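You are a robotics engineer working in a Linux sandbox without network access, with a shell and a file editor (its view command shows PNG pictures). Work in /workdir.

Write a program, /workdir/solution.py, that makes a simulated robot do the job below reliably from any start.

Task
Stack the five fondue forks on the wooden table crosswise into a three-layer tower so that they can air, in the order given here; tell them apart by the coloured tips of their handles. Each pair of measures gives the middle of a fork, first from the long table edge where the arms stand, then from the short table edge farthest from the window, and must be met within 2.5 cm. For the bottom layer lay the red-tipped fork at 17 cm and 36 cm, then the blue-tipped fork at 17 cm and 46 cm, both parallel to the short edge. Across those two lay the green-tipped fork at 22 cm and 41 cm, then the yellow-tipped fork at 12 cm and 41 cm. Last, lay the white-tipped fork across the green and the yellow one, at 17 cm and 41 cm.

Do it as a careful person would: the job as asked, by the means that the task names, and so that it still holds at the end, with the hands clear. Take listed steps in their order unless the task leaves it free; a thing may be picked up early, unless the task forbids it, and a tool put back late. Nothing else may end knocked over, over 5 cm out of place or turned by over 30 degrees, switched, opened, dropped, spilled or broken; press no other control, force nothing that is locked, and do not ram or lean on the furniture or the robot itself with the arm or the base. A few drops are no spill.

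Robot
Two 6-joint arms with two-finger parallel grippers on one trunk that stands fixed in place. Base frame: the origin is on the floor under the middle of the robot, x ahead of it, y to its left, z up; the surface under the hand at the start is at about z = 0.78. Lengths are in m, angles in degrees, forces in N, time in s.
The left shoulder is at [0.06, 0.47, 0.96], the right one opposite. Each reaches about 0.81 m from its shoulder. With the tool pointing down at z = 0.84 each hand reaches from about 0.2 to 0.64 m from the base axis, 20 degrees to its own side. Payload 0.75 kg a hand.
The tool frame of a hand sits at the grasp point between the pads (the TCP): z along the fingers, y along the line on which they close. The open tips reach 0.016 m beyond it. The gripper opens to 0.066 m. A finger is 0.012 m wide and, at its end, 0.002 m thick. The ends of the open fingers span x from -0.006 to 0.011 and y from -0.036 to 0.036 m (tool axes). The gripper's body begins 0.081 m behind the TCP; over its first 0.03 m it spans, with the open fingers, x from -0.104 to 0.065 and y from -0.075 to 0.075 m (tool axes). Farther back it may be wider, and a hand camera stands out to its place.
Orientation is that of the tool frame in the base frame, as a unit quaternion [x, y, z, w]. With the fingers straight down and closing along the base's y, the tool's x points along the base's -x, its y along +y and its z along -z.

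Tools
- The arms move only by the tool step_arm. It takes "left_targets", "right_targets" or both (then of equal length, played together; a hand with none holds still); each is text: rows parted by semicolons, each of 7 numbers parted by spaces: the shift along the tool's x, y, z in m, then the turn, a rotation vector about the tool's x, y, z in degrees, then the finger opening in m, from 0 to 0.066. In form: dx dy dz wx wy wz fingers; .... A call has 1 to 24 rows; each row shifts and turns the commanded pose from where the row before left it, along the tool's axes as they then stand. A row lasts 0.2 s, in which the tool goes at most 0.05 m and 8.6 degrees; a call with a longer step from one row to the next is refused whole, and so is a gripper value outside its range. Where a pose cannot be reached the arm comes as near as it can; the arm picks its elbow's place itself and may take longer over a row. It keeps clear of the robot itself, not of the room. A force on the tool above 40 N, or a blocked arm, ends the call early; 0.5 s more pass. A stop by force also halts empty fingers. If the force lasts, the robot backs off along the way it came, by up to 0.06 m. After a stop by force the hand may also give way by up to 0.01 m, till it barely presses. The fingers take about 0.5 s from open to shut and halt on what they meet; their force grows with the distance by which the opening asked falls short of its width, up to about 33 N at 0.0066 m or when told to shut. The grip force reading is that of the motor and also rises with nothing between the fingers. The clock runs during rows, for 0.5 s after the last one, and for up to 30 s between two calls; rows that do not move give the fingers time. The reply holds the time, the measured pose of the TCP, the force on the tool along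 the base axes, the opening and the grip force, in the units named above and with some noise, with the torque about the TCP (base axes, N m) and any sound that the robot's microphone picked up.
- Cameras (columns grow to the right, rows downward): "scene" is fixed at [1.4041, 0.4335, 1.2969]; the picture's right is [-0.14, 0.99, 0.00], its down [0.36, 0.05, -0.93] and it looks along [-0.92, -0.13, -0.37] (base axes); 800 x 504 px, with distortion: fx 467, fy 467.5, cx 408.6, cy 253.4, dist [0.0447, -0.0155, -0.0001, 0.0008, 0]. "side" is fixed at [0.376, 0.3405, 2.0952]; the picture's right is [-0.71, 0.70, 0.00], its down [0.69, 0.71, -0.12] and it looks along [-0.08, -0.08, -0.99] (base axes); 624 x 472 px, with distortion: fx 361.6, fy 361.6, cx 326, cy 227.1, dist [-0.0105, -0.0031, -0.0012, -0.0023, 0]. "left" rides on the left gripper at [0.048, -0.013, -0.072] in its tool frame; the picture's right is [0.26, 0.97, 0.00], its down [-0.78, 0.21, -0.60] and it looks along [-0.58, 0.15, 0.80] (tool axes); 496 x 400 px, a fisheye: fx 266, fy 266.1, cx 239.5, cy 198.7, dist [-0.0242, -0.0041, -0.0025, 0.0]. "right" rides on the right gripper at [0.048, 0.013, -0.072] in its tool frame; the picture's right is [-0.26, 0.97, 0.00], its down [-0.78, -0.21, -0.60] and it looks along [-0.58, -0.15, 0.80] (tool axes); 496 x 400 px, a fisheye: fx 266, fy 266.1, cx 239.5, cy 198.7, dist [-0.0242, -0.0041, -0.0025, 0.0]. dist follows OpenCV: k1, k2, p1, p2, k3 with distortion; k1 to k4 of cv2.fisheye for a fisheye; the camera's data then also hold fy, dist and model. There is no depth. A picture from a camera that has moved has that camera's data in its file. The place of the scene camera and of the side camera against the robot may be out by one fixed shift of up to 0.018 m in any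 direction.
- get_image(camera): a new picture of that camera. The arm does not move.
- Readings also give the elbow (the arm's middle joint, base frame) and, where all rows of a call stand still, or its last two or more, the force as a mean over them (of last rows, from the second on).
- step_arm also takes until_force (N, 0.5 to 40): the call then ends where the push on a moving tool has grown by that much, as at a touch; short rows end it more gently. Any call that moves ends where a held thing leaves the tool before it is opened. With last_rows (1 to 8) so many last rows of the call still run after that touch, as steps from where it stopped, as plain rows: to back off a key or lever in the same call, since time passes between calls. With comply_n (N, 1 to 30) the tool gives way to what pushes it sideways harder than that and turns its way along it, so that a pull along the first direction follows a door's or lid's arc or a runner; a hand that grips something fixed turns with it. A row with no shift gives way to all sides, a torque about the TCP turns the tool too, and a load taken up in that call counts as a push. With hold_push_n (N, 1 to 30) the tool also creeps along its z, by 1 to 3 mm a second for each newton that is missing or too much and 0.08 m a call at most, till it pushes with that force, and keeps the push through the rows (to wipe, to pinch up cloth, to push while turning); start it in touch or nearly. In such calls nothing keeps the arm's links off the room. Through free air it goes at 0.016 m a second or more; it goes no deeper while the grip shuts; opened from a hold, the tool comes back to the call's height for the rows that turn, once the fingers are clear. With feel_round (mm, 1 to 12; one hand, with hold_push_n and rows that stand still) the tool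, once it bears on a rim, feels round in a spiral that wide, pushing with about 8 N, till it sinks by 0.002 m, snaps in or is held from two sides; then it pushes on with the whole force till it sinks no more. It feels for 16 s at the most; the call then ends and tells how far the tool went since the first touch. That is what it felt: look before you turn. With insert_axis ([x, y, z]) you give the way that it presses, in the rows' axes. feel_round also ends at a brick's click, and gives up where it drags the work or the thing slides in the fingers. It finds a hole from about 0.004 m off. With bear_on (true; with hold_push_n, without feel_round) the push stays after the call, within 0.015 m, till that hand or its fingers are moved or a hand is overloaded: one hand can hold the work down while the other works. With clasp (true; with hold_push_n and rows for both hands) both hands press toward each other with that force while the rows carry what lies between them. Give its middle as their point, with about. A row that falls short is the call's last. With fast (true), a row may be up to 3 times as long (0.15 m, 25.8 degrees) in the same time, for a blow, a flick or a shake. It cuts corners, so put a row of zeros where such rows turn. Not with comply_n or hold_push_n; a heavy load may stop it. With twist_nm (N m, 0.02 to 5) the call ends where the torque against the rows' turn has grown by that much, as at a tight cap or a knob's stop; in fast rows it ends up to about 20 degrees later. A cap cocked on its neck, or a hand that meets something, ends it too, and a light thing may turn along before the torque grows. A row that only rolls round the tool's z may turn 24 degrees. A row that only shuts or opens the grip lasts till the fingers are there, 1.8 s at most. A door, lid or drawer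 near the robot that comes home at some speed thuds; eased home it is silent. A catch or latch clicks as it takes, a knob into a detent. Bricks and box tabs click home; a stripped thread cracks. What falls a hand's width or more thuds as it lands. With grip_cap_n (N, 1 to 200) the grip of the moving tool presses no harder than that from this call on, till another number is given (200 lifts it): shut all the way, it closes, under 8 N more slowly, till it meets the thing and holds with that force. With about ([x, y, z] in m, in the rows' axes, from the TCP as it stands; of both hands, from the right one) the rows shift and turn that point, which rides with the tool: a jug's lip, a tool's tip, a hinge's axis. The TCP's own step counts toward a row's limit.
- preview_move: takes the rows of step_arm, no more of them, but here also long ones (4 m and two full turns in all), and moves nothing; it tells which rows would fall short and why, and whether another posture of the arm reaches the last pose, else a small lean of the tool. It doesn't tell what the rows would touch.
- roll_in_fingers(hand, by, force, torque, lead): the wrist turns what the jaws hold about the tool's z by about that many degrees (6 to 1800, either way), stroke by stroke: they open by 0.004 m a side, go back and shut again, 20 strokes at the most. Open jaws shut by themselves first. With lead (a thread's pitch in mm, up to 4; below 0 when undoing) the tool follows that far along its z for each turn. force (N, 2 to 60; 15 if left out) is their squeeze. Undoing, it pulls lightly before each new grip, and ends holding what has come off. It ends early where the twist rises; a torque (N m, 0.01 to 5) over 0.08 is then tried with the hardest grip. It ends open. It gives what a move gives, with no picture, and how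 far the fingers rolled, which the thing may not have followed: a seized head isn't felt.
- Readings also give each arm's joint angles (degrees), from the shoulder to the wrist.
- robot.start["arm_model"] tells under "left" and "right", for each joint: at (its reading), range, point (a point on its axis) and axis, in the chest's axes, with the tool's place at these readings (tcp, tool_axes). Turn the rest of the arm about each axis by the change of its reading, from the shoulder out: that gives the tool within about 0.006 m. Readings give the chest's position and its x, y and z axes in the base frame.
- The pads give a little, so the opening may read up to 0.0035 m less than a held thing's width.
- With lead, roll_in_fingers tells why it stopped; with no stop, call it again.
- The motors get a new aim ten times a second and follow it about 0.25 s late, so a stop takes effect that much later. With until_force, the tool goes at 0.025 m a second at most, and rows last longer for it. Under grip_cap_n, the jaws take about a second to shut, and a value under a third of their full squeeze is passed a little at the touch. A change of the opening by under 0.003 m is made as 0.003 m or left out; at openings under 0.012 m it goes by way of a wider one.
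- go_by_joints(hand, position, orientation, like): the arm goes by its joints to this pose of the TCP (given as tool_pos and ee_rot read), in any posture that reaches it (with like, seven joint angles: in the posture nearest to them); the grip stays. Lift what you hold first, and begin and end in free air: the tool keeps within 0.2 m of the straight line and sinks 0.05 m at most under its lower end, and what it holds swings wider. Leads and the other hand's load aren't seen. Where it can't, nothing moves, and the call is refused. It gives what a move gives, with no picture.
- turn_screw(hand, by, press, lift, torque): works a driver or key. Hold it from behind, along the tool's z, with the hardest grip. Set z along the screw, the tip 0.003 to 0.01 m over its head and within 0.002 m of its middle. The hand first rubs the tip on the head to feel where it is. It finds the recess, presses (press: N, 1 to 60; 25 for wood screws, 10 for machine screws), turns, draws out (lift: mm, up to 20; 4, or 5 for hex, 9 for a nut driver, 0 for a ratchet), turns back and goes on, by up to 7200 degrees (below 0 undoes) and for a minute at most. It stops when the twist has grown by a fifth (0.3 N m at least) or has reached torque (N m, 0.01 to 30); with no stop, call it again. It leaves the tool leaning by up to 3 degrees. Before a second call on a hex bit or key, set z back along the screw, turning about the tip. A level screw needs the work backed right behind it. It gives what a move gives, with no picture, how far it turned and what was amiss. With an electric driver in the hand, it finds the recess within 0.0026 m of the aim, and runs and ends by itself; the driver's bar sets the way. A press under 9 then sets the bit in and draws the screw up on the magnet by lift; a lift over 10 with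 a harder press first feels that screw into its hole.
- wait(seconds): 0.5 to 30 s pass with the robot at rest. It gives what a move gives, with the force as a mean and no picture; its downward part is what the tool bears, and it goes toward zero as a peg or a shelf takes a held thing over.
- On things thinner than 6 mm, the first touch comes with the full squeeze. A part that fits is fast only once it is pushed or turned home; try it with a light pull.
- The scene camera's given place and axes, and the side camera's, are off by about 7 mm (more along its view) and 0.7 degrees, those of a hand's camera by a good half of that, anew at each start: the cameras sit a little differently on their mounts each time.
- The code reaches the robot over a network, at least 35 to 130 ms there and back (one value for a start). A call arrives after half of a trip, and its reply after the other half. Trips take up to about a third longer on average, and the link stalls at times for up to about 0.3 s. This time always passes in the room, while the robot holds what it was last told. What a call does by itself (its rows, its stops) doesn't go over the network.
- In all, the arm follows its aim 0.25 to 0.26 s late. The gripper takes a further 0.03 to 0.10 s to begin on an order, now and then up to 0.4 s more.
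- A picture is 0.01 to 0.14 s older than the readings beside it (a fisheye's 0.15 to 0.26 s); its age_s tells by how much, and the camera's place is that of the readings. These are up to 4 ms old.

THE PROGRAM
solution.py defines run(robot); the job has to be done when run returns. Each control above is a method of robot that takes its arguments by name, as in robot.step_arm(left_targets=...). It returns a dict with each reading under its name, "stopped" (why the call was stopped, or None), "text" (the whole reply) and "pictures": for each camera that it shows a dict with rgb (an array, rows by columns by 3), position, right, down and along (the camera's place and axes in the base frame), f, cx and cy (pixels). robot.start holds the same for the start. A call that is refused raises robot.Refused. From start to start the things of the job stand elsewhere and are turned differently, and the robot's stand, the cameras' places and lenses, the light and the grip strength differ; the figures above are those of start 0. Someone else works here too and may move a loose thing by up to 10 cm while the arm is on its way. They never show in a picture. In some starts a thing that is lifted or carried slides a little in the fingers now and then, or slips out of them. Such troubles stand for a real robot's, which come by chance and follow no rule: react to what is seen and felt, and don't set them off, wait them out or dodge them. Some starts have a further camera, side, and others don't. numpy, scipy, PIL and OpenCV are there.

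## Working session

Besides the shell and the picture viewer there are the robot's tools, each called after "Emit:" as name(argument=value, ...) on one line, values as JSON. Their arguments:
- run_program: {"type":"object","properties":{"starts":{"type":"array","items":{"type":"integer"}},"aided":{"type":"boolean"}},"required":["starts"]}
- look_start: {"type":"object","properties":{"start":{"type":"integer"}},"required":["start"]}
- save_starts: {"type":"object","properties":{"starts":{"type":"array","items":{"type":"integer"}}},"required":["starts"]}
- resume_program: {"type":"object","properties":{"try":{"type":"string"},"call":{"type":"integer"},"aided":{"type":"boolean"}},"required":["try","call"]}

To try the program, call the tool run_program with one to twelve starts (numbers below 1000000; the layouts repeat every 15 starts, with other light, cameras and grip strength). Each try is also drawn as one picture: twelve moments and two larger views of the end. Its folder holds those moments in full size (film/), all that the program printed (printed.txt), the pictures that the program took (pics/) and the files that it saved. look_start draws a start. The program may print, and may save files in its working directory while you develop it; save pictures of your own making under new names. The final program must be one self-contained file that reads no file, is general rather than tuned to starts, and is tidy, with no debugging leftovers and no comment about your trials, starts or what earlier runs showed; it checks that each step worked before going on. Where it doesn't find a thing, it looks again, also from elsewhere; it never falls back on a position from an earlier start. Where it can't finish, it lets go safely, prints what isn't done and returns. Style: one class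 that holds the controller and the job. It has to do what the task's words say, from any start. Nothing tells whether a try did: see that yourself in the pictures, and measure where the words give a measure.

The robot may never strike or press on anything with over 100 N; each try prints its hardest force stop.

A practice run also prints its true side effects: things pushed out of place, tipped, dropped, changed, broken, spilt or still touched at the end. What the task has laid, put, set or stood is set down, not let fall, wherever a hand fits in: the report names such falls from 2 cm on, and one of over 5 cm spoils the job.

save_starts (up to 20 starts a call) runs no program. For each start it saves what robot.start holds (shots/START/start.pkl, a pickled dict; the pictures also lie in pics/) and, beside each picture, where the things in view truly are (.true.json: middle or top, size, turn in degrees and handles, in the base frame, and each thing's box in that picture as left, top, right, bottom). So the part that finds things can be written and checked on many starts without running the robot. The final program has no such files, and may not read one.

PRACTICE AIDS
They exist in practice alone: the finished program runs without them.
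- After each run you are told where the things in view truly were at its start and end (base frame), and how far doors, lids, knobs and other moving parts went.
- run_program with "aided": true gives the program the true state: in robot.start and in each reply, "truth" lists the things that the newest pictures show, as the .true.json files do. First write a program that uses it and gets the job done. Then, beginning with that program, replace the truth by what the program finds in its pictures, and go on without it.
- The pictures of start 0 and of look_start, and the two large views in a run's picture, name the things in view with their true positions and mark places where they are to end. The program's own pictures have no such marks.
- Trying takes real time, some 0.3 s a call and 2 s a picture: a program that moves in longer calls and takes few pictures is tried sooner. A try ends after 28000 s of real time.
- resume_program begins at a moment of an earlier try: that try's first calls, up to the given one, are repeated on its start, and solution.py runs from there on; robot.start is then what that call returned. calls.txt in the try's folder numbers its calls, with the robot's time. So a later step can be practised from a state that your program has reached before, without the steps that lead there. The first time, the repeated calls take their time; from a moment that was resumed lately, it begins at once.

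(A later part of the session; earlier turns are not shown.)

View /workdir/v/o.png

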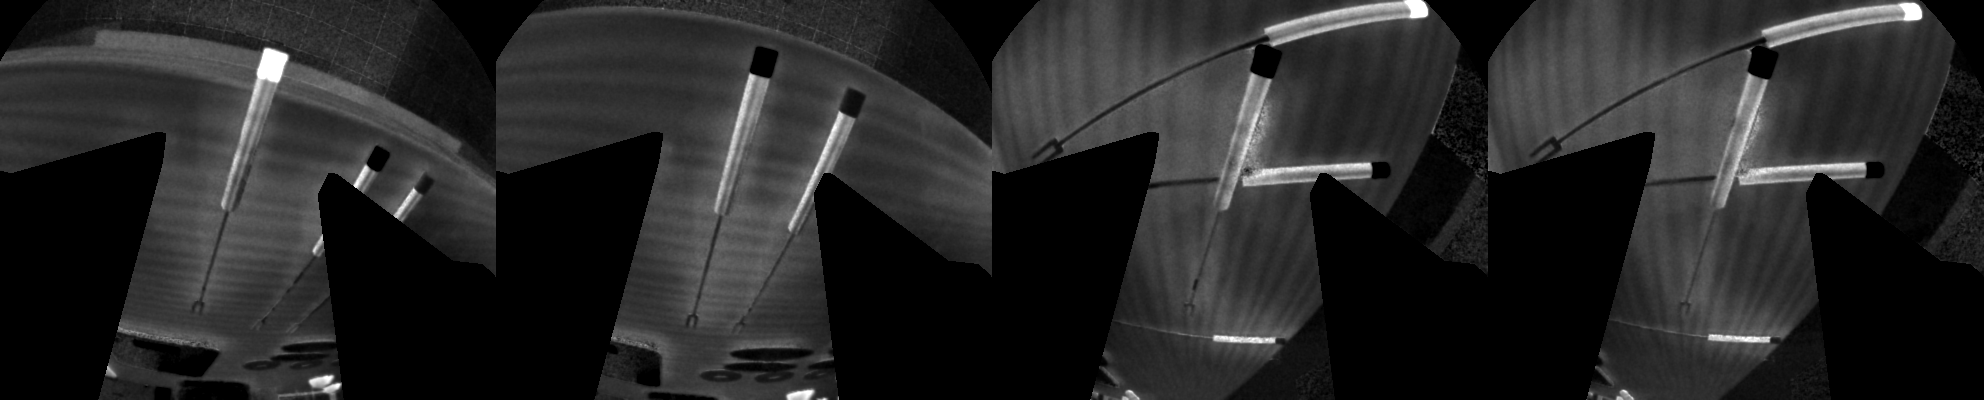

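```bash
cd /workdir/dev; wc -l main.py tail.py; cat main.py
```

```text
  736 main.py
   34 tail.py
  770 total
"""Stack five fondue forks crosswise into a three-layer tower on the wooden table.

The hand cameras measure the table's edges, which gives the goals and also the
error of each arm's joint readings. Each fork is then found by its handle and
coloured tip, taken under the camera's eye, laid by touch and checked in a picture.

A hand's pose is [x, y, z, yaw, roll, pitch] of the point between its fingertips;
yaw points from a held fork's handle to its tines. Lengths in m, angles in degrees.
"""
from types import SimpleNamespace

import cv2
import numpy as np
from scipy import ndimage
from scipy.optimize import least_squares
from scipy.spatial.transform import Rotation

# The steps in their order: distance from the long edge and from the short edge,
# direction against the short edge, and the height at which the handle comes to lie.
STEPS = {
    "red": (0.17, 0.36, 0, 0.005),
    "blue": (0.17, 0.46, 0, 0.005),
    "green": (0.22, 0.41, 90, 0.009),
    "yellow": (0.12, 0.41, 90, 0.015),
    "white": (0.17, 0.41, 0, 0.019),
}
ORDER = list(STEPS)
TABLE = 0.78

# A fork: places along it from its middle, and the handle's radius.
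TIP_END, HANDLE_BACK, HANDLE_FRONT, GRIP = -0.12, -0.108, -0.032, -0.07
RADIUS = 0.005
LYING = TABLE + RADIUS
# Tips against the table's wood, as log(R/G) and log(B/G), and the scatter of each.
TINTS = {
    "red": ((0.70, 0.08), (0.25, 0.25)),
    "blue": ((-0.36, 0.62), (0.25, 0.28)),
    "green": ((-0.42, -0.32), (0.25, 0.30)),
    "yellow": ((0.07, -0.85), (0.22, 0.48)),
    "white": ((-0.09, 0.27), (0.10, 0.15)),
}

# The robot. Points of the hand are in the tool frame.
SHOULDER = {"left": np.array([0.06, 0.47, 0.96]), "right": np.array([0.06, -0.47, 0.96])}
PARK = {"left": np.array([0.32, 0.36, 1.0, 0, 0, 0]), "right": np.array([0.32, -0.36, 1.0, 0, 0, 0])}
DOWN = Rotation.from_quat([0, 1, 0, 0])
PAD = np.array([0.002, 0, 0.011])
WRIST = np.array([0, 0, -0.2])
BODY = np.array([[x, y, -0.081] for x in (-0.104, 0.065) for y in (-0.075, 0.075)])
EASY_REACH, FULL_REACH = 0.54, 0.58
PLATFORM_FRONT = 0.2
WIDE = 0.066
CARRY = 0.835
JOINT_DOUBT = np.array([1.5, 1.5, 0.01, 1.5, 3.0, 3.0, 4.0])
# One finger as its camera sees it (y from the inner face): its outline near the tip,
# and the hulls of its blade and its knuckle.
OUTLINE = np.array([[-0.0065, 0, -0.0105], [-0.0016, 0, 0.0157], [0.0088, 0, 0.0158], [0.016, 0.0212, -0.0255]])
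BLADE = np.array([[-0.0016, 0, 0.0157], [0.0088, 0, 0.0158], [0.0088, 0.002, 0.0158], [0.0195, 0.03, -0.042],
                  [-0.0165, 0, -0.064], [0.017, 0, -0.03], [0, 0.05, -0.075], [-0.0165, 0, -0.075]])
KNUCKLE = np.array([[0.0163 + 0.0112 * np.cos(a), y, -0.05 + 0.0112 * np.sin(a)]
                    for a in np.radians(range(0, 360, 30)) for y in (0, 0.026)]
                   + [[-0.007, 0.048, -0.06], [-0.01, 0, -0.07], [-0.01, 0.048, -0.07]])


class ForkTower:
    """The controller of both arms, the vision and the job."""

    def __init__(self, robot):
        self.robot = robot
        self.state = robot.start
        self.model = robot.start["arm_model"]
        self.chest = np.array(robot.start["chest position"])
        self.offsets = {hand: np.zeros(7) for hand in SHOULDER}
        self.command = {hand: self.reading(hand) for hand in SHOULDER}
        self.opening = dict.fromkeys(SHOULDER, WIDE)
        self.mount = {hand: self.find_mount(hand, robot.start["pictures"][hand]) for hand in SHOULDER}
        self.hand = None                          # the hand at work; the other is parked
        self.table = np.array([0.25, -0.45, 0.0])  # corner and direction, till measured
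        self.surveys = []
        self.forks = {}
        self.level = dict.fromkeys(ORDER, LYING)
        self.laid = 0

    # ------------------------------------------------------------------ geometry

    @staticmethod
    def along(yaw):
        return np.array([np.cos(np.radians(yaw)), np.sin(np.radians(yaw)), 0.0])

    @staticmethod
    def bearing(vector):
        return np.degrees(np.arctan2(vector[1], vector[0]))

    @staticmethod
    def wrap(angle):
        return (angle + 180) % 360 - 180

    @staticmethod
    def turn(pose):
        return Rotation.from_euler("ZXY", pose[..., 3:], degrees=True) * DOWN

    def as_pose(self, hand, pad, turn):
        """The pose with its yaw counted the way that the wrist can turn."""
        yaw, roll, pitch = (turn * DOWN.inv()).as_euler("ZXY", degrees=True)
        heading = self.bearing(pad + turn.apply(WRIST - PAD) - SHOULDER[hand])
        return np.r_[pad, heading + self.wrap(yaw - heading), roll, pitch]

    def on_table(self, from_long, from_short, z, yaw=0):
        """A fork's place, or a hand's, measured from the table's two edges."""
        x, y, skew = self.table
        middle = [x, y, z] + from_long * self.along(skew) + from_short * self.along(skew + 90)
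        return SimpleNamespace(middle=middle, yaw=yaw + skew)

    def goal(self, colour):
        from_long, from_short, yaw, height = STEPS[colour]
        return self.on_table(from_long, from_short, TABLE + height, yaw)

    def spine(self, fork):
        return fork.middle + np.linspace(TIP_END, -TIP_END, 41)[:, None] * self.along(fork.yaw)

    def gap(self, points, fork):
        """The least distance, seen from above, from these points to a fork."""
        return np.linalg.norm((np.atleast_2d(points)[:, None] - self.spine(fork))[..., :2], axis=2).min()

    def near(self, fork, place, distance, angle):
        return (np.linalg.norm((fork.middle - place.middle)[:2]) < distance
                and abs(self.wrap(fork.yaw - place.yaw)) < angle)

    # ------------------------------------------------------------------ arms

    def chain(self, hand, joints):
        """How far these joint angles turn and shift the tool from the arm model's posture."""
        model = self.model[hand]
        turns = Rotation.from_rotvec(np.radians(joints - model["at"])[:, None] * model["axis"]).as_matrix()
        turn, shift = np.eye(3), np.zeros(3)
        for step, point in zip(turns, model["point"] + self.chest):
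            turn, shift = turn @ step, shift + turn @ (point - step @ point)
        return turn, shift

    def error(self, hand, joints):
        """The turn and shift that take the hand from where it is read to where it is."""
        read_turn, read_shift = self.chain(hand, joints)
        true_turn, true_shift = self.chain(hand, joints + self.offsets[hand])
        turn = true_turn @ read_turn.T
        return turn, true_shift - turn @ read_shift

    def joints(self, hand):
        return np.array(self.state[hand + "_joint angles"])

    def reading(self, hand):
        turn = Rotation.from_quat(self.state[hand + "_ee_rot"])
        return self.as_pose(hand, self.state[hand + "_tool_pos"] + turn.apply(PAD), turn)

    def pose(self, hand):
        read = self.reading(hand)
        turn, shift = self.error(hand, self.joints(hand))
        return self.as_pose(hand, turn @ read[:3] + shift, Rotation.from_matrix(turn) * self.turn(read))

    def aim(self, hand, goal):
        """The command that would bring a frictionless arm to this pose."""
        turn, _ = self.error(hand, self.joints(hand))
        pad = goal[:3] + (self.reading(hand) - self.pose(hand))[:3]
        return self.as_pose(hand, pad, Rotation.from_matrix(turn.T) * self.turn(goal))

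    def drive(self, hand, command, opening=None, step=0.03):
        """Takes the commanded pose straight to a new one and lets the arm come to rest."""
        if opening is not None:
            self.opening[hand] = opening
        way = command - self.command[hand]
        count = int(max(np.linalg.norm(way[:3]) / step, np.linalg.norm(way[3:]) / 7)) + 1
        poses = np.vstack([np.linspace(self.command[hand], command, count + 1), command, command])
        turns = self.turn(poses)
        shifts = turns[:-1].inv().apply(np.diff(poses[:, :3] - turns.apply(PAD), axis=0))
        twists = (turns[:-1].inv() * turns[1:]).as_rotvec(degrees=True)
        rows = [" ".join(f"{v:.6f}" for v in (*shift, *twist, self.opening[hand]))
                for shift, twist in zip(shifts, twists)]
        for first in range(0, len(rows), 24):
            self.state = self.robot.step_arm(**{hand + "_targets": ";".join(rows[first:first + 24])})
            if self.state["stopped"]:
                self.command[hand] = self.reading(hand)
                raise InterruptedError(self.state["stopped"])
        self.command[hand] = command

    def fingers(self, hand, opening):
        self.drive(hand, self.command[hand], opening)

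    def nudge(self, hand, way, step=0.01):
        self.drive(hand, self.command[hand] + np.pad(way, (0, 6 - len(way))), step=step)

    def settle(self, hand, goal, within=0.002):
        """Works off what friction leaves between the hand and a nearby pose."""
        slack = np.array([0.03, 0.03, 0.035, 6, 6, 6])
        for _ in range(4):
            miss = goal - self.pose(hand)
            miss[3] = self.wrap(miss[3])
            if np.linalg.norm(miss[:3]) < within and np.linalg.norm(miss[3:]) < 1.5:
                return
            aim = self.aim(hand, goal)
            self.drive(hand, np.clip(self.command[hand] + miss, aim - slack, aim + slack), step=0.015)

    def rise(self, hand, height):
        """Goes straight up till the fingertips are at this height."""
        for _ in range(3):
            short = height - self.pose(hand)[2]
            if short < 0.008:
                return
            self.nudge(hand, [0, 0, short], step=0.015)

    def lower(self, hand, goal):
        """Sinks in short steps to this pose or to a touch; tells how far above it that ended."""
        pressed = 0.0
        for _ in range(10):
            miss = goal - self.pose(hand)
            above = -miss[2]
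            if above < -0.002 or pressed > (0.002 if above < 0.005 else 0.012):
                break
            sink = np.clip(above - 0.004, 0.003, 0.012)
            self.nudge(hand, [*(miss[:2] * (above > 0.012)), -sink], step=0.004)
            went = above - (self.pose(hand)[2] - goal[2])
            pressed = pressed + sink - went if went < 0.5 * sink else 0.0
        self.nudge(hand, [0, 0, pressed + 0.002])
        return self.pose(hand)[2] - goal[2]

    def travel(self, hand, goal, opening=WIDE):
        """Takes an empty hand to a pose above the things, after the other has made room."""
        if self.hand not in (None, hand):
            self.travel(self.hand, PARK[self.hand])
        self.hand = hand
        self.rise(hand, TABLE + 0.07)
        self.drive(hand, self.aim(hand, goal), opening, step=0.04)

    def holds(self, hand):
        return self.opening[hand] == 0 and self.state[hand + "_opening"] > 0.0015

    def strain(self, hand, poses):
        """What each pose costs: lean and a stretched arm; no end of it if out of reach or at the platform."""
        turns = self.turn(poses)
        reach = np.linalg.norm(poses[:, :3] + turns.apply(WRIST - PAD) - SHOULDER[hand], axis=1)
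        rear = poses[:, 0] + (turns.as_matrix()[:, 0] @ (BODY - PAD).T).min(axis=1)
        cost = (poses[:, 4] / 10) ** 2 + (poses[:, 5] / 8) ** 2 + (np.maximum(reach - EASY_REACH, 0) / 0.02) ** 2
        return np.where((reach < FULL_REACH) & (rear > PLATFORM_FRONT), cost, np.inf)

    def route(self, source, target, grip=GRIP):
        """The easiest way for one hand to bring a fork from one place to another."""
        rolls, pitches = np.meshgrid(np.arange(-22, 23, 2.0), np.arange(-20, 25, 2.0))
        best = SimpleNamespace(cost=np.inf)
        for hand in SHOULDER:
            poses, costs = [], []
            for place, dislike in ((source, 20), (target, 0)):
                pad = place.middle + grip * self.along(place.yaw)
                pose = np.c_[np.tile([*pad, place.yaw], (rolls.size, 1)), rolls.ravel(), pitches.ravel()]
                cost = self.strain(hand, pose).reshape(rolls.shape) + dislike * (abs(rolls) > 12)
                poses.append(pose.reshape(*rolls.shape, 6)[np.arange(len(cost)), cost.argmin(axis=1)])
                costs.append(cost.min(axis=1))
            total = costs[0] + costs[1]
            if total.min() < best.cost:
                pick, place = (pose[total.argmin()] for pose in poses)
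                best = SimpleNamespace(cost=total.min(), hand=hand, grip=grip, pick=pick, place=place)
        return best

    # ------------------------------------------------------------------ cameras

    @staticmethod
    def project(picture, points):
        """Where points, given in a fisheye camera's axes, lie in its picture."""
        off_axis = np.hypot(points[..., 0], points[..., 1]) + 1e-9
        angle = np.arctan2(off_axis, points[..., 2])
        bent = angle * np.polyval([*picture["dist"][3::-1], 1], angle ** 2)
        flat = points[..., :2] * (bent / off_axis)[..., None]
        return (flat * [picture["f"], picture["fy"]] + [picture["cx"], picture["cy"]]).astype(np.float32)

    @staticmethod
    def axes(picture):
        return Rotation.from_matrix(np.array([picture[k] for k in ("right", "down", "along")]).T).as_matrix()

    def both_fingers(self, hand, points):
        spread = points + [0, self.state[hand + "_opening"] / 2, 0]
        return np.stack([spread * [1, -1, 1], spread])

    def find_mount(self, hand, picture):
        """The camera's axes and place on the hand, the place set right by the fingers' outline."""
        tool = Rotation.from_quat(self.state[hand + "_ee_rot"]).as_matrix()
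        axes = tool.T @ self.axes(picture)
        given = tool.T @ (np.array(picture["position"]) - self.state[hand + "_tool_pos"])
        spans = (np.linspace(0, 0.95, 12), np.linspace(0.15, 0.85, 8), np.linspace(0.04, 0.7, 14))
        edge, ahead = (self.both_fingers(hand, np.vstack(
            [a + (span + extra)[:, None] * (b - a) for a, b, span in zip(OUTLINE, OUTLINE[1:], spans)]))
            for extra in (0, 0.01))
        tangent = self.project(picture, (ahead - given) @ axes) - self.project(picture, (edge - given) @ axes)
        outward = tangent[..., ::-1] * [[[-1, 1]], [[1, -1]]] / np.linalg.norm(tangent, axis=2, keepdims=True)
        light = cv2.GaussianBlur(picture["rgb"][..., 0].astype(np.float32), (0, 0), 1.0) + 25
        place = given
        for pitch, count, width, image in ((0.0015, 12, 3, np.log(light)), (0.0005, 5, 1.5, light),
                                           (0.0002, 4, 1, light)):
            trials = place + pitch * (np.indices([2 * count + 1] * 3).reshape(3, -1).T - count)
            pixels = self.project(picture, (edge - trials[:, None, None]) @ axes)
            outer, inner = (ndimage.map_coordinates(image, (pixels + side * outward).T[::-1], order=1, mode="nearest")
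                            for side in (width, -width))
            place = trials[(outer - inner).mean(axis=(0, 1)).argmax()]
        return SimpleNamespace(axes=axes, place=place, shift=place - given)

    def look(self, hand):
< truncated lines 307-448 >
...         yaws[score > best], best = yaw, np.maximum(best, score)
        peaks = np.argwhere((best == ndimage.maximum_filter(best, 9)) & (best > 0.1))
        return [(grid[i, j], yaws[i, j]) for i, j in sorted(peaks, key=lambda peak: -best[tuple(peak)])[:30]]

    def trace(self, view, point, yaw):
        """Follows a bar to its two ends; gives a strip of tints along it, or None if it is no handle."""
        lengths, widths = np.arange(-130, 131) * 0.001, np.arange(-24, 25) * 0.0005
        for last in (False, False, True):
            ahead, aside = self.along(yaw), self.along(yaw + 90)
            strip = self.sample(view, point + lengths[:, None, None] * ahead + widths[:, None] * aside)
            redness = np.nan_to_num(strip[..., 0]).clip(max=0.4)
            core = abs(lengths) < 0.014
            centre = redness[:, abs(widths) < 0.0032].mean(axis=1)
            high, low = np.percentile(centre[core], 35), np.median(redness[core][:, abs(widths) > 0.009])
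            runs, _ = ndimage.label(ndimage.binary_closing(centre > (high + low) / 2, np.ones(5)))
            if high - low < 0.1 or not runs[core].any():
                return None
            run = np.flatnonzero(runs == np.bincount(runs[core])[1:].argmax() + 1)
            if not 30 <= len(run) <= 115:
                return None
            weights = (((redness[run[3:-3]] - low) / (high - low) - 0.25).clip(0, 0.5) * (abs(widths) < 0.01))
            breadth = weights.sum(axis=1) * 0.001
            plain = abs(breadth - np.median(breadth)) < 0.2 * np.median(breadth)
            if plain.sum() < 12:
                return None
            if not last:
                slope, offset = np.polyfit(lengths[run[3:-3]][plain], weights[plain] @ widths / weights[plain].sum(axis=1), 1)
                halfway = lengths[run].mean()
                point = point + halfway * ahead + (offset + slope * halfway) * aside
                yaw += np.degrees(np.arctan(slope))
        if not 0.007 < np.median(breadth) < 0.016:
            return None
        return SimpleNamespace(strip=strip, first=run[0], last=run[-1], yaw=yaw,
                               ends=point + lengths[run[[0, -1]], None] * ahead)

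    @staticmethod
    def tip_colour(strip, end):
        """The colour of the tip that lies before this row of a handle's strip, and the doubt in it."""
        def tint(first, last, columns=slice(20, 29)):
            return strip[max(end + first, 0):max(end + last, 1), columns].mean(axis=(0, 1))

        outside, inside, handle = tint(-8, -3), tint(3, 9), tint(16, 26)
        doubts = {colour: np.linalg.norm(((inside if colour == "red" else outside)[:2] - mean) / scatter)
                  for colour, (mean, scatter) in TINTS.items()}
        beside = np.fmax(tint(-8, -3, slice(0, 6)), tint(-8, -3, slice(-6, None)))
        rims = np.minimum(tint(-8, -3, slice(18, 21)), tint(-8, -3, slice(28, 31)))
        if not (outside[2] > handle[2] + 0.7 and rims[1] > 0.13 and outside[2] > beside[2] + 0.03):
            del doubts["white"]
        if not (inside[0] > handle[0] + 0.2 and np.isfinite(outside[0])):
            del doubts["red"]
        colour = min(doubts, key=lambda colour: np.nan_to_num(doubts[colour], nan=9))
        return colour, np.nan_to_num(doubts[colour], nan=9)

    def handles(self, view):
        """The handles with a coloured tip in a view, by colour."""
        found, traced = {}, []
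        for point, yaw in self.bars(view):
            if any(np.linalg.norm(point - spine, axis=1).min() < 0.007 for spine in traced):
                continue
            bar = self.trace(view, point, yaw)
            if bar is None:
                continue
            traced.append(np.linspace(*bar.ends, 30))
            readings = []
            for strip, first, last, ends in ((bar.strip, bar.first, bar.last, bar.ends),
                                             (bar.strip[::-1], 260 - bar.last, 260 - bar.first, bar.ends[::-1])):
                colour, doubt = self.tip_colour(strip, first)
                whole = np.isfinite(strip[last:last + 5, 20:29]).all()
                readings.append(SimpleNamespace(colour=colour, doubt=doubt, whole=whole, rays=ends - view.eye,
                                                eye=view.eye))
            handle = min(readings, key=lambda reading: (reading.doubt > 1, reading.colour == "white", reading.doubt))
            if handle.doubt < 1 and (handle.colour not in found or handle.doubt < found[handle.colour].doubt):
                found[handle.colour] = handle
        return found

    def fork_at(self, handle, z):
        """Where a fork lies if its handle is at this height; None if the handle's length is wrong for that."""
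        back, front = self.cast(handle.eye, handle.rays, z)
        yaw = self.bearing(front - back)
        ahead = self.along(yaw)
        slants = handle.rays @ ahead / np.linalg.norm(np.cross(handle.rays, ahead), axis=1)
        if handle.colour == "red":
            middle = back + (RADIUS * abs(slants[0]) - TIP_END) * ahead
        else:
            middle = back - (RADIUS * slants[0] + HANDLE_BACK) * ahead
        excess = (front - middle) @ ahead - RADIUS * abs(slants[1]) - HANDLE_FRONT
        if excess > 0.022 or (handle.whole and excess < -0.03):
            return None
        return SimpleNamespace(middle=middle, yaw=yaw)

    def note(self, view):
        """Takes the forks in a view into the record; gives their colours."""
        seen = set()
        for colour, handle in self.handles(view).items():
            fork = self.fork_at(handle, self.level[colour])
            known = self.forks.get(colour)
            if fork and (known is None or self.near(fork, known, 0.14, 181)):
                self.forks[colour] = fork
                seen.add(colour)
        return seen

    def view_from(self, hand, pose):
        self.travel(hand, np.array(pose, float))
        return self.note(self.look(hand))

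    def search(self, colour):
        """Looks over the table for a fork, first around where it last was."""
        known = self.forks.pop(colour, None)
        last = (known or self.goal(colour)).middle
        outlooks = [(hand, [x, side * y, 0.98, yaw, 0, 15])
                    for hand, side in (("left", 1), ("right", -1))
                    for x, y, yaw in ((0.36, 0.04, 0), (0.36, 0.2, 0), (0.36, 0.36, 0),
                                      (0.42, 0.1, -70 * side), (0.46, 0.26, -70 * side), (0.5, 0.42, -70 * side))]
        for hand, pose in sorted(outlooks, key=lambda outlook: np.linalg.norm(outlook[1][:2] - last[:2])):
            if colour in self.view_from(hand, pose):
                return
        raise RuntimeError(f"the {colour}-tipped fork was not found")

    # ------------------------------------------------------------------ handling forks

    def backed(self, pose, distance):
        return np.r_[pose[:3] - self.turn(pose).apply([0, 0, distance]), pose[3:]]

    def room(self, colour, pose):
        """How wide the fingers may open here without meeting another fork."""
        gaps = [self.gap(pose[:3], fork) for other, fork in self.forks.items()
                if other != colour and abs(np.sin(np.radians(fork.yaw - pose[3]))) < 0.9]
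        return float(np.clip(min(gaps, default=1) - 0.003, 0.02, 0.034))

    def in_hand(self, hand, colour):
        """The held fork's middle and direction in the hand's axes, if its tip is in view."""
        pose = self.pose(hand)
        handle = self.handles(self.look(hand)).get(colour)
        if handle is None:
            return None
        handle.whole = False
        fork = self.fork_at(handle, pose[2])
        if fork is None or self.gap(pose[:3], fork) > 0.008:
            return None
        return (pose[:3] - fork.middle) @ self.along(fork.yaw)

    def take(self, colour, route):
        """Picks a fork up; False if it is no longer where the route has it or the fingers miss it."""
        hand, pick = route.hand, route.pick.copy()
        for distance in (0.1, 0.035):
            expected = self.forks[colour]
            outlook = self.backed(pick, distance)
            outlook[:3] += (GRIP - 0.005 - route.grip) * self.along(pick[3])
            if distance > 0.05:
                self.travel(hand, outlook)
            else:
                self.settle(hand, outlook, 0.004)
            if colour not in self.note(self.look(hand)):
                self.search(colour)
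                return False
            fork = self.forks[colour]
            if not self.near(fork, expected, 0.02, 10):
                return False
            pick[:4] = *(fork.middle + route.grip * self.along(fork.yaw)), fork.yaw
        self.fingers(hand, self.room(colour, pick))
        self.settle(hand, self.backed(pick, 0.02))
        if self.lower(hand, pick) > 0.006:
            return False
        self.fingers(hand, 0)
        if self.holds(hand):
            self.rise(hand, max(CARRY, pick[2] + 0.03))
        if not self.holds(hand):
            self.level[colour] = LYING
            self.fingers(hand, 0.02)
        return self.holds(hand)

    def release(self, hand, opening):
        self.fingers(hand, opening)
        self.rise(hand, self.pose(hand)[2] + 0.035)

    def put(self, colour, route, target):
        """Carries the held fork to a place and sets it down there."""
        hand, place = route.hand, route.place.copy()
        self.forks[colour] = target
        self.drive(hand, self.aim(hand, np.r_[place[:2], CARRY, place[3:]]), step=0.025)
        if not self.holds(hand):
            raise InterruptedError("the fork left the fingers")
        grip = self.in_hand(hand, colour)
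        if grip is not None:
            place[:3] = target.middle + grip * self.along(target.yaw)
        above = place + [0, 0, 0.018, 0, 0, 0]
        self.drive(hand, self.aim(hand, above), step=0.01)
        self.settle(hand, above)
        self.lower(hand, place)
        self.level[colour] = target.middle[2]
        self.release(hand, self.room(colour, place))

    def recover(self, colour):
        """After a move was cut short: sets down what is still held and gets the hand clear."""
        hand = self.hand
        if self.holds(hand):
            self.lower(hand, np.r_[self.pose(hand)[:2], LYING, self.pose(hand)[3:]])
        if self.opening[hand] == 0:
            pose = self.pose(hand)
            self.level[colour] = LYING
            self.forks[colour] = SimpleNamespace(middle=np.r_[pose[:2], LYING] - GRIP * self.along(pose[3]), yaw=pose[3])
            self.release(hand, 0.024)

    def free_place(self, colour, clear_of_tower):
        """A bare place to which a fork can be brought now, and from which it can go on to its goal."""
        fork, goal = self.forks[colour], self.goal(colour)
        others = [known for other, known in self.forks.items() if other != colour]
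        others += [self.goal(other) for other in ORDER] * clear_of_tower
        best = (np.inf, None, None)
        for from_long in (0.15, 0.19, 0.23, 0.27):
            for from_short in np.arange(0.12, 0.95, 0.02):
                place = self.on_table(from_long, from_short, LYING, STEPS[colour][2])
                spine = self.spine(place)
                if any(self.gap(spine, other) < 0.04 for other in others):
                    continue
                ground = spine[:, None] + np.outer([-0.015, 0, 0.015], self.along(place.yaw + 90)) - [0, 0, RADIUS]
                bare = np.any([self.is_wood(self.sample(view, ground)) for view in self.surveys], axis=0)
                cost = 200 * (1 - bare.mean()) + 10 * np.linalg.norm(place.middle - fork.middle)
                for grip, extra in ((GRIP, 0), (HANDLE_FRONT - 0.01, 10)):
                    if cost + extra < best[0]:
                        route = self.route(fork, place, grip)
                        total = cost + extra + route.cost + min(self.route(place, goal).cost, 30)
                        if total < best[0]:
                            best = (total, route, place)
        if best[1] is None:
            raise RuntimeError(f"the {colour}-tipped fork is out of reach")
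        return best[1:]

    # ------------------------------------------------------------------ the job

    def in_the_way(self, colour):
        """A later fork that has to make room first, the topmost."""
        spine = self.spine(self.goal(colour))
        for other in reversed(ORDER[self.laid + 1:]):
            if other in self.forks and (self.level[other] > LYING or self.gap(spine, self.forks[other]) < 0.015):
                return other
        return None

    def inspect(self):
        """Looks at the forks laid so far and counts back to the first that is not in its place."""
        unseen = set(ORDER[:self.laid])
        outlooks = [("right", 0.12, 0.30, 70), ("left", 0.07, 0.44, 0), ("right", 0.15, 0.28, 100),
                    ("right", 0.07, 0.38, 0), ("left", 0.10, 0.46, 40)]
        for hand, from_long, from_short, yaw in sorted(outlooks, key=lambda outlook: outlook[0] != self.hand):
            if unseen:
                place = self.on_table(from_long, from_short, TABLE + 0.13, yaw)
                roll = -10 if hand == "left" else 0
                unseen -= self.view_from(hand, [max(place.middle[0], 0.28), *place.middle[1:], place.yaw, roll, 5])
        for index, colour in enumerate(ORDER[:self.laid]):
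            if colour in unseen:
                self.search(colour)
            if not self.near(self.forks[colour], self.goal(colour), 0.017, 9):
                self.laid = index
                return

    def advance(self):
        """Does one move towards the tower: lays the next fork, hands it over or clears its way."""
        due = ORDER[self.laid]
        colour = self.in_the_way(due) or due
        if colour not in self.forks:
            self.search(colour)
        target = self.goal(colour)
        route = self.route(self.forks[colour], target)
        final = colour == due and route.cost < 15
        if not final:
            route, target = self.free_place(colour, clear_of_tower=colour != due)
        try:
            if not self.take(colour, route):
                return
            self.put(colour, route, target)
            self.laid += final
        except InterruptedError as stop:
            print(f"Stopped with the {colour}-tipped fork: {stop}")
            self.recover(colour)
        self.inspect()

    def run(self):
        try:
            self.measure_table()
            for _ in range(30):
                self.advance()
                if self.laid == len(ORDER):
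                    print("The tower stands.")
                    break
            else:
                raise RuntimeError("too many moves failed")
        except (RuntimeError, InterruptedError, self.robot.Refused) as reason:
            print(f"Not done ({reason}); not laid: {', '.join(ORDER[self.laid:])}.")
        self.travel(self.hand, PARK[self.hand])


def run(robot):
    ForkTower(robot).run()
```

```bash
cd /workdir/dev; cat tail.py; echo ------; cat trace.py; echo -----; cat replay.py; echo -----; cat offline.py; echo -----; cat pics.py; ls /workdir/runs
```

```text
# ---- development only
import pickle as _pickle, time as _time
class _Proxy:
    def __init__(s, robot):
        s.r = robot; s.start = robot.start; s.Refused = robot.Refused; s.log = [('start', robot.start)]; s.stack = []
    def __getattr__(s, name):
        def call(**kw):
            r = getattr(s.r, name)(**kw)
            s.log.append((name, list(s.stack), kw, r)); return r
        return call
def _wrap(name):
    f = getattr(ForkTower, name)
    def g(self, *a, **k):
        px = self.robot; px.stack.append(name)
        px.log.append(('enter', list(px.stack), [x for x in a if isinstance(x, (str, float, int, np.ndarray, list, tuple))]))
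        try:
            r = f(self, *a, **k)
            px.log.append(('leave', list(px.stack), None if name == 'look' else r, dict(table=np.array(self.table), offsets=dict(self.offsets), forks=dict(self.forks), laid=self.laid, pose={h: self.pose(h) for h in SHOULDER}, command=dict(self.command))))
            if name in ('put', 'fingers', 'lower') and 'truth' in px.start and _EXTRA:
                px.log.append(('truth', list(px.stack), px.r.get_image(camera=self.hand)['truth']))
            return r
        finally:
            px.stack.pop()
    setattr(ForkTower, name, g)
for _n in 'measure_table survey take put lower settle rise inspect search recover free_place in_hand note advance fingers drive release travel'.split(): _wrap(_n)
_EXTRA = True
def run(robot):
    px = _Proxy(robot)
    try:
        ForkTower(px).run()
    finally:
        _pickle.dump(px.log, open('log.pkl', 'wb'))
------
import pickle,sys,numpy as np
from types import SimpleNamespace as NS
np.set_printoptions(precision=3,suppress=True,linewidth=200)
def load(r): return pickle.load(open(f'/workdir/runs/{r}/log.pkl','rb'))
def fk(tr): return [(*t['centre'],t['yaw'],t['tilt']) for t in tr if 'fork' in t['name']]
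def P(p): return '[%.3f %.3f %.4f %.0f %.1f %.1f]'%tuple(p)
if __name__=='__main__':
    L=load(sys.argv[1]); t0,t1=float(sys.argv[2]),float(sys.argv[3]); lev=int(sys.argv[4]) if len(sys.argv)>4 else 0
    t=0;hand='left';npic=0;tr=[]
    for e in L[1:]:
        if e[0]=='step_arm':
            t=e[3]['time_s']; hand=list(e[2])[0].split('_')[0]; r=e[3]
            if t0<=t<=t1 and r['stopped']: print('   STOP',t,r['stopped'])
        if e[0]=='get_image': npic+=1; tr=e[3].get('truth',[])
        if not t0<=t<=t1: continue
        if e[0]=='truth' and lev>=1: print('        truth',sorted(fk(e[2]),key=lambda f:np.hypot(f[0]-pose[0],f[1]-pose[1]))[:2])
        if e[0]=='enter' and e[1][-1] in('take','put','search','recover','inspect','free_place'): print('%.0f'%t,'>'.join(e[1][1:]),e[2])
        if e[0]=='leave':
            n=e[1][-1];d=e[3];pose=d['pose'][hand]
            if n=='drive' and lev>=2: print('      ',e[1][-2],hand[0],P(pose),'lag',((pose-d['command'][hand])[:3]*1000).round(0),'F',r[hand+'_ft_force'],r[hand+'_opening'])
            if n in('settle','lower','rise','fingers') and lev==1: print('      ',n,hand[0],P(pose),e[2],r[hand+'_opening'])
            if n=='note': print('    pic',npic,hand[0],P(pose),{c:'%.3f %.3f %.0f'%(*d['forks'][c].middle[:2],d['forks'][c].yaw) for c in e[2]})
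            if n in('take','in_hand'): print('    ',n,'->',e[2])
            if n=='free_place': print('    ->',e[2][0].hand,e[2][0].grip,round(e[2][0].cost,1),P(e[2][0].pick),P(e[2][0].place))
            if n=='measure_table': print('table',d['table'],{h:o.round(1) for h,o in d['offsets'].items()},{c:'%.3f %.3f %.0f'%(*f.middle[:2],f.yaw) for c,f in d['forks'].items()})
            if n=='inspect': print('    laid',d['laid'])
-----
from offline import *
from trace import load
def replay(r,cal=True):
    L=load(r); T=M.ForkTower(Fake(L[0][1])); out=[]; rd=L[0][1]
    for e in L:
        if e[0]=='leave' and e[1][-1]=='measure_table' and cal: T.table=e[3]['table'];T.offsets=e[3]['offsets']
        if e[0]=='step_arm': rd=e[3]
        if e[0]=='get_image': h=e[2]['camera']; out.append(NS(h=h,p=e[3]['pictures'][h],rd=rd,stack=e[1],truth=e[3].get('truth')))
    return T,out
-----
import numpy as np, pickle, sys, importlib
sys.path.insert(0,'/workdir/dev')
import main as M
from types import SimpleNamespace as NS
class Fake:
    Refused=KeyError
    def __init__(s,start): s.start=start
    def get_image(s,camera): return {'pictures':{camera:s.pic}}
def viewof(T,h,p,rd):
    T.robot.pic=p; T.state=rd; return T.look(h)
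-----
from trace import *
import cv2
L=load(sys.argv[1]); G=[e for e in L if e[0]=='get_image']; ims=[]
for k in map(int,sys.argv[2:]):
    im=list(G[k-1][3]['pictures'].values())[0]['rgb'].copy(); cv2.putText(im,str(k),(5,20),0,0.7,(255,255,0),2); ims.append(im)
while len(ims)%3 and len(ims)>3: ims.append(ims[0]*0)
cv2.imwrite('/workdir/v/o.png',np.vstack([np.hstack(ims[i:i+3]) for i in range(0,len(ims),3)])[...,::-1])
002_start0
003_start0
003_start3
003_start9
004_start0
004_start3
004_start5
004_start6
005_start0
005_start3
005_start9
```

```bash
cd /workdir/dev; sed -n 300,452p main.py
```

```text
        return SimpleNamespace(axes=axes, place=place, shift=place - given)

    def look(self, hand):
        """A hand camera's picture as tints against the wood, with the fingers blanked."""
        picture = self.robot.get_image(camera=hand)["pictures"][hand]
        mount = self.mount[hand]
        rgb = cv2.GaussianBlur(picture["rgb"].astype(np.float32), (0, 0), 0.6)
        hidden = np.zeros(rgb.shape[:2], np.uint8)
        for hull in (*self.both_fingers(hand, BLADE), *self.both_fingers(hand, KNUCKLE)):
            pixels = self.project(picture, (hull - mount.place) @ mount.axes)
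            cv2.fillConvexPoly(hidden, cv2.convexHull(pixels.round().astype(np.int32)), 1)
        rows, columns = np.indices(hidden.shape)
        shown = cv2.dilate(hidden, np.ones((5, 5), np.uint8)) == 0
        shown &= np.hypot(columns - picture["cx"], rows - picture["cy"]) < 1.04 * picture["f"]
        red, green, blue = np.log(rgb + 12).transpose(2, 0, 1)
        warmth = rgb[..., 0] - rgb[..., 2]
        tints = np.dstack([red - green, blue - green, green, warmth])
        wood = np.median(tints[shown & (warmth >= np.percentile(warmth[shown], 60))], axis=0)
        tints[..., :3] -= wood[:3]
        tints[..., 3] /= wood[3]
        tints[~shown] = np.nan
        axes = self.axes(picture)
        return self.locate(SimpleNamespace(
            hand=hand, picture=picture, tints=tints, joints=self.joints(hand), pad=self.reading(hand)[:3],
            read_axes=axes, read_eye=picture["position"] + axes @ mount.axes.T @ mount.shift))

    def locate(self, view):
        """Gives a view its camera's true place, as far as the arm's error is known."""
        turn, shift = self.error(view.hand, view.joints)
        view.axes, view.eye = turn @ view.read_axes, turn @ view.read_eye + shift
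        view.stray = turn @ view.pad + shift - view.pad
        return view

    def sample(self, view, points):
        """The tints at a grid of points; NaN where hidden or seen too aslant."""
        rays = points - view.eye
        pixels = self.project(view.picture, rays @ view.axes)
        tints = cv2.remap(view.tints, pixels, None, cv2.INTER_LINEAR, borderValue=[np.nan] * 4)
        tints[np.hypot(rays[..., 0], rays[..., 1]) > -2 * rays[..., 2]] = np.nan
        return tints

    @staticmethod
    def is_wood(tints):
        return (abs(tints[..., 0]) < 0.13) & (abs(tints[..., 1]) < 0.17) & (tints[..., 2] > -1.3)

    @staticmethod
    def cast(eye, rays, z):
        return eye + rays * ((z - eye[2]) / rays[..., 2:])

    # ------------------------------------------------------------------ the table

    def edge_rays(self, view, edge, window):
        """Camera rays to the long (0) or short (1) edge, sought this far around where it is thought to be."""
        inward, lengthwise = self.along(self.table[2] + 90 * edge), self.along(self.table[2] + 90 - 90 * edge)
        stations, depths = np.arange(-window, 1.0, 0.004), np.arange(-window, window, 0.0005)
        grid = [*self.table[:2], TABLE] + stations[:, None, None] * lengthwise + depths[:, None] * inward
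        warmth = self.sample(view, grid)[..., 3]
        outside, inside = np.fmax.accumulate(warmth, axis=1)[:, :-16], warmth[:, 16:]
        steps = np.nan_to_num((warmth[:, 11:-5] - warmth[:, 5:-11]) * ((inside > 0.4) & (outside < 0.6 * inside)))
        rows = np.flatnonzero(steps.max(axis=1) > 0.2)
        columns = steps[rows].argmax(axis=1) + 8
        best = np.zeros(len(rows), bool)
        for slope in np.arange(-0.4, 0.4, 0.006) if len(rows) else ():
            across = depths[columns] - slope * stations[rows]
            agree = abs(across - across[:, None]) < 0.0015
            best = max(best, agree[agree.sum(axis=1).argmax()], key=np.sum)
        best &= best.sum() >= 10
        return (grid[rows[best], columns[best]] - view.eye) @ view.axes

    def edge_misfit(self, view, edge):
        """How far a view's edge points lie from the table's edge, against what a picture can tell."""
        points = self.cast(view.eye, view.edges[edge] @ view.axes.T, TABLE)
        off = (points - [*self.table[:2], 0]) @ self.along(self.table[2] + 90 * edge)
        blur = 0.004 * np.sum((points - view.eye) ** 2, axis=1) / (view.eye[2] - TABLE)
        return off / blur / np.sqrt(max(len(points), 1))

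    def adjust(self):
        """Fits the table's corner and direction and the joints' offsets to the edges seen, less any false one."""
        def misfit(values):
            self.table, self.offsets = values[:3], {"left": values[3:10], "right": values[10:]}
            terms = [[self.table[2] / 1.5], *(offsets / JOINT_DOUBT for offsets in self.offsets.values())]
            for view in self.surveys:
                terms.append(self.locate(view).stray / [0.008, 0.008, 0.004])
                terms += [self.edge_misfit(view, edge) for edge in (0, 1)]
            return np.concatenate(terms)

        start = np.r_[self.table, self.offsets["left"], self.offsets["right"]]
        misfit(least_squares(misfit, start, x_scale=np.r_[0.01, 0.01, np.ones(15)]).x)
        worst, view, edge = max(((np.linalg.norm(self.edge_misfit(view, edge)), view, edge)
                                 for view in self.surveys for edge in (0, 1)), key=lambda entry: entry[0])
        if worst > 5:
            view.edges[edge] = np.zeros((0, 3))
            self.adjust()

    def survey(self, hand, pose, window):
        """Looks at the table's edges from a pose; tells which of the two showed."""
        self.travel(hand, np.array(pose, float))
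        view = self.look(hand)
        view.edges = [self.edge_rays(view, edge, window) for edge in (0, 1)]
        self.surveys.append(view)
        self.adjust()
        return [len(rays) > 0 for rays in view.edges]

    def measure_table(self):
        """Measures the corner away from the window, which is on the robot's right."""
        self.travel("left", PARK["left"])
        for pose in ((0.37, -0.42, 1.0, 90, 0, 15), (0.40, -0.50, 1.05, 70, 0, 20), (0.42, -0.32, 1.05, 45, 0, 20)):
            if all(self.survey("right", pose, 0.2)):
                break
        else:
            raise RuntimeError("the table's corner was not found")
        for hand, from_long, from_short, height, yaw, pitch in (
                ("right", 0.10, 0.06, 0.09, 90, 10), ("right", 0.13, 0.02, 0.08, 0, 0),
                ("right", 0.16, 0.30, 0.22, 90, 10), ("right", 0.09, 0.38, 0.08, 90, 0),
                ("left", 0.13, 0.70, 0.22, 0, 20), ("left", 0.09, 0.68, 0.08, 80, 0),
                ("left", 0.16, 0.56, 0.22, 80, 10), ("left", 0.09, 0.52, 0.08, 80, 0)):
            place = self.on_table(from_long, from_short, TABLE + height, yaw)
            self.survey(hand, [max(place.middle[0], 0.3), *place.middle[1:], place.yaw, 0, pitch], 0.05)
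        for hand, edge in (("right", 0), ("right", 1), ("left", 0)):
            if sum(view.hand == hand and len(view.edges[edge]) > 0 for view in self.surveys) < 2:
                raise RuntimeError("the table's edges could not be measured")
        for view in sorted(self.surveys, key=lambda view: -view.eye[2]):
            self.note(view)

    # ------------------------------------------------------------------ finding forks

    def bars(self, view):
        """Points and directions where a reddish bar of a handle's width lies, the plainest first."""
        cell = 0.002
        half = int(min(0.36, 2 * (view.eye[2] - LYING)) / cell)
        grid = [*view.eye[:2], LYING] + cell * (np.indices((2 * half, 2 * half, 1))[..., 0].transpose(1, 2, 0)
                                                 - [half, half, 0])
        redness = self.sample(view, grid)[..., 0]
        layers = cv2.GaussianBlur(np.dstack([np.nan_to_num(redness).clip(-0.05, 0.4), np.isfinite(redness)]), (0, 0), 0.7)
        best, yaws = np.zeros(redness.shape), np.zeros(redness.shape)
        for yaw in range(0, 180, 6):
            dx, dy, _ = self.along(yaw)
            line = np.zeros((17, 17), np.float32)
            line[tuple(np.rint(8 + np.outer([dx, dy], np.linspace(-7, 7, 29))).astype(int))] = 1
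            total, shown = cv2.split(cv2.filter2D(layers, -1, line / line.sum()))
            mean = np.where(shown > 0.3, total / (shown + 1e-3), 1)
            flanks = [cv2.warpAffine(mean, np.float32([[1, 0, side * dx], [0, 1, -side * dy]]), mean.shape, borderValue=1)
                      for side in (5.5, -5.5)]
            score = np.where(shown > 0.9, mean - np.maximum(*flanks), 0)
            yaws[score > best], best = yaw, np.maximum(best, score)
        peaks = np.argwhere((best == ndimage.maximum_filter(best, 9)) & (best > 0.1))
        return [(grid[i, j], yaws[i, j]) for i, j in sorted(peaks, key=lambda peak: -best[tuple(peak)])[:30]]

    def trace(self, view, point, yaw):
        """Follows a bar to its two ends; gives a strip of tints along it, or None if it is no handle."""
        lengths, widths = np.arange(-130, 131) * 0.001, np.arange(-24, 25) * 0.0005
        for last in (False, False, True):
            ahead, aside = self.along(yaw), self.along(yaw + 90)
```

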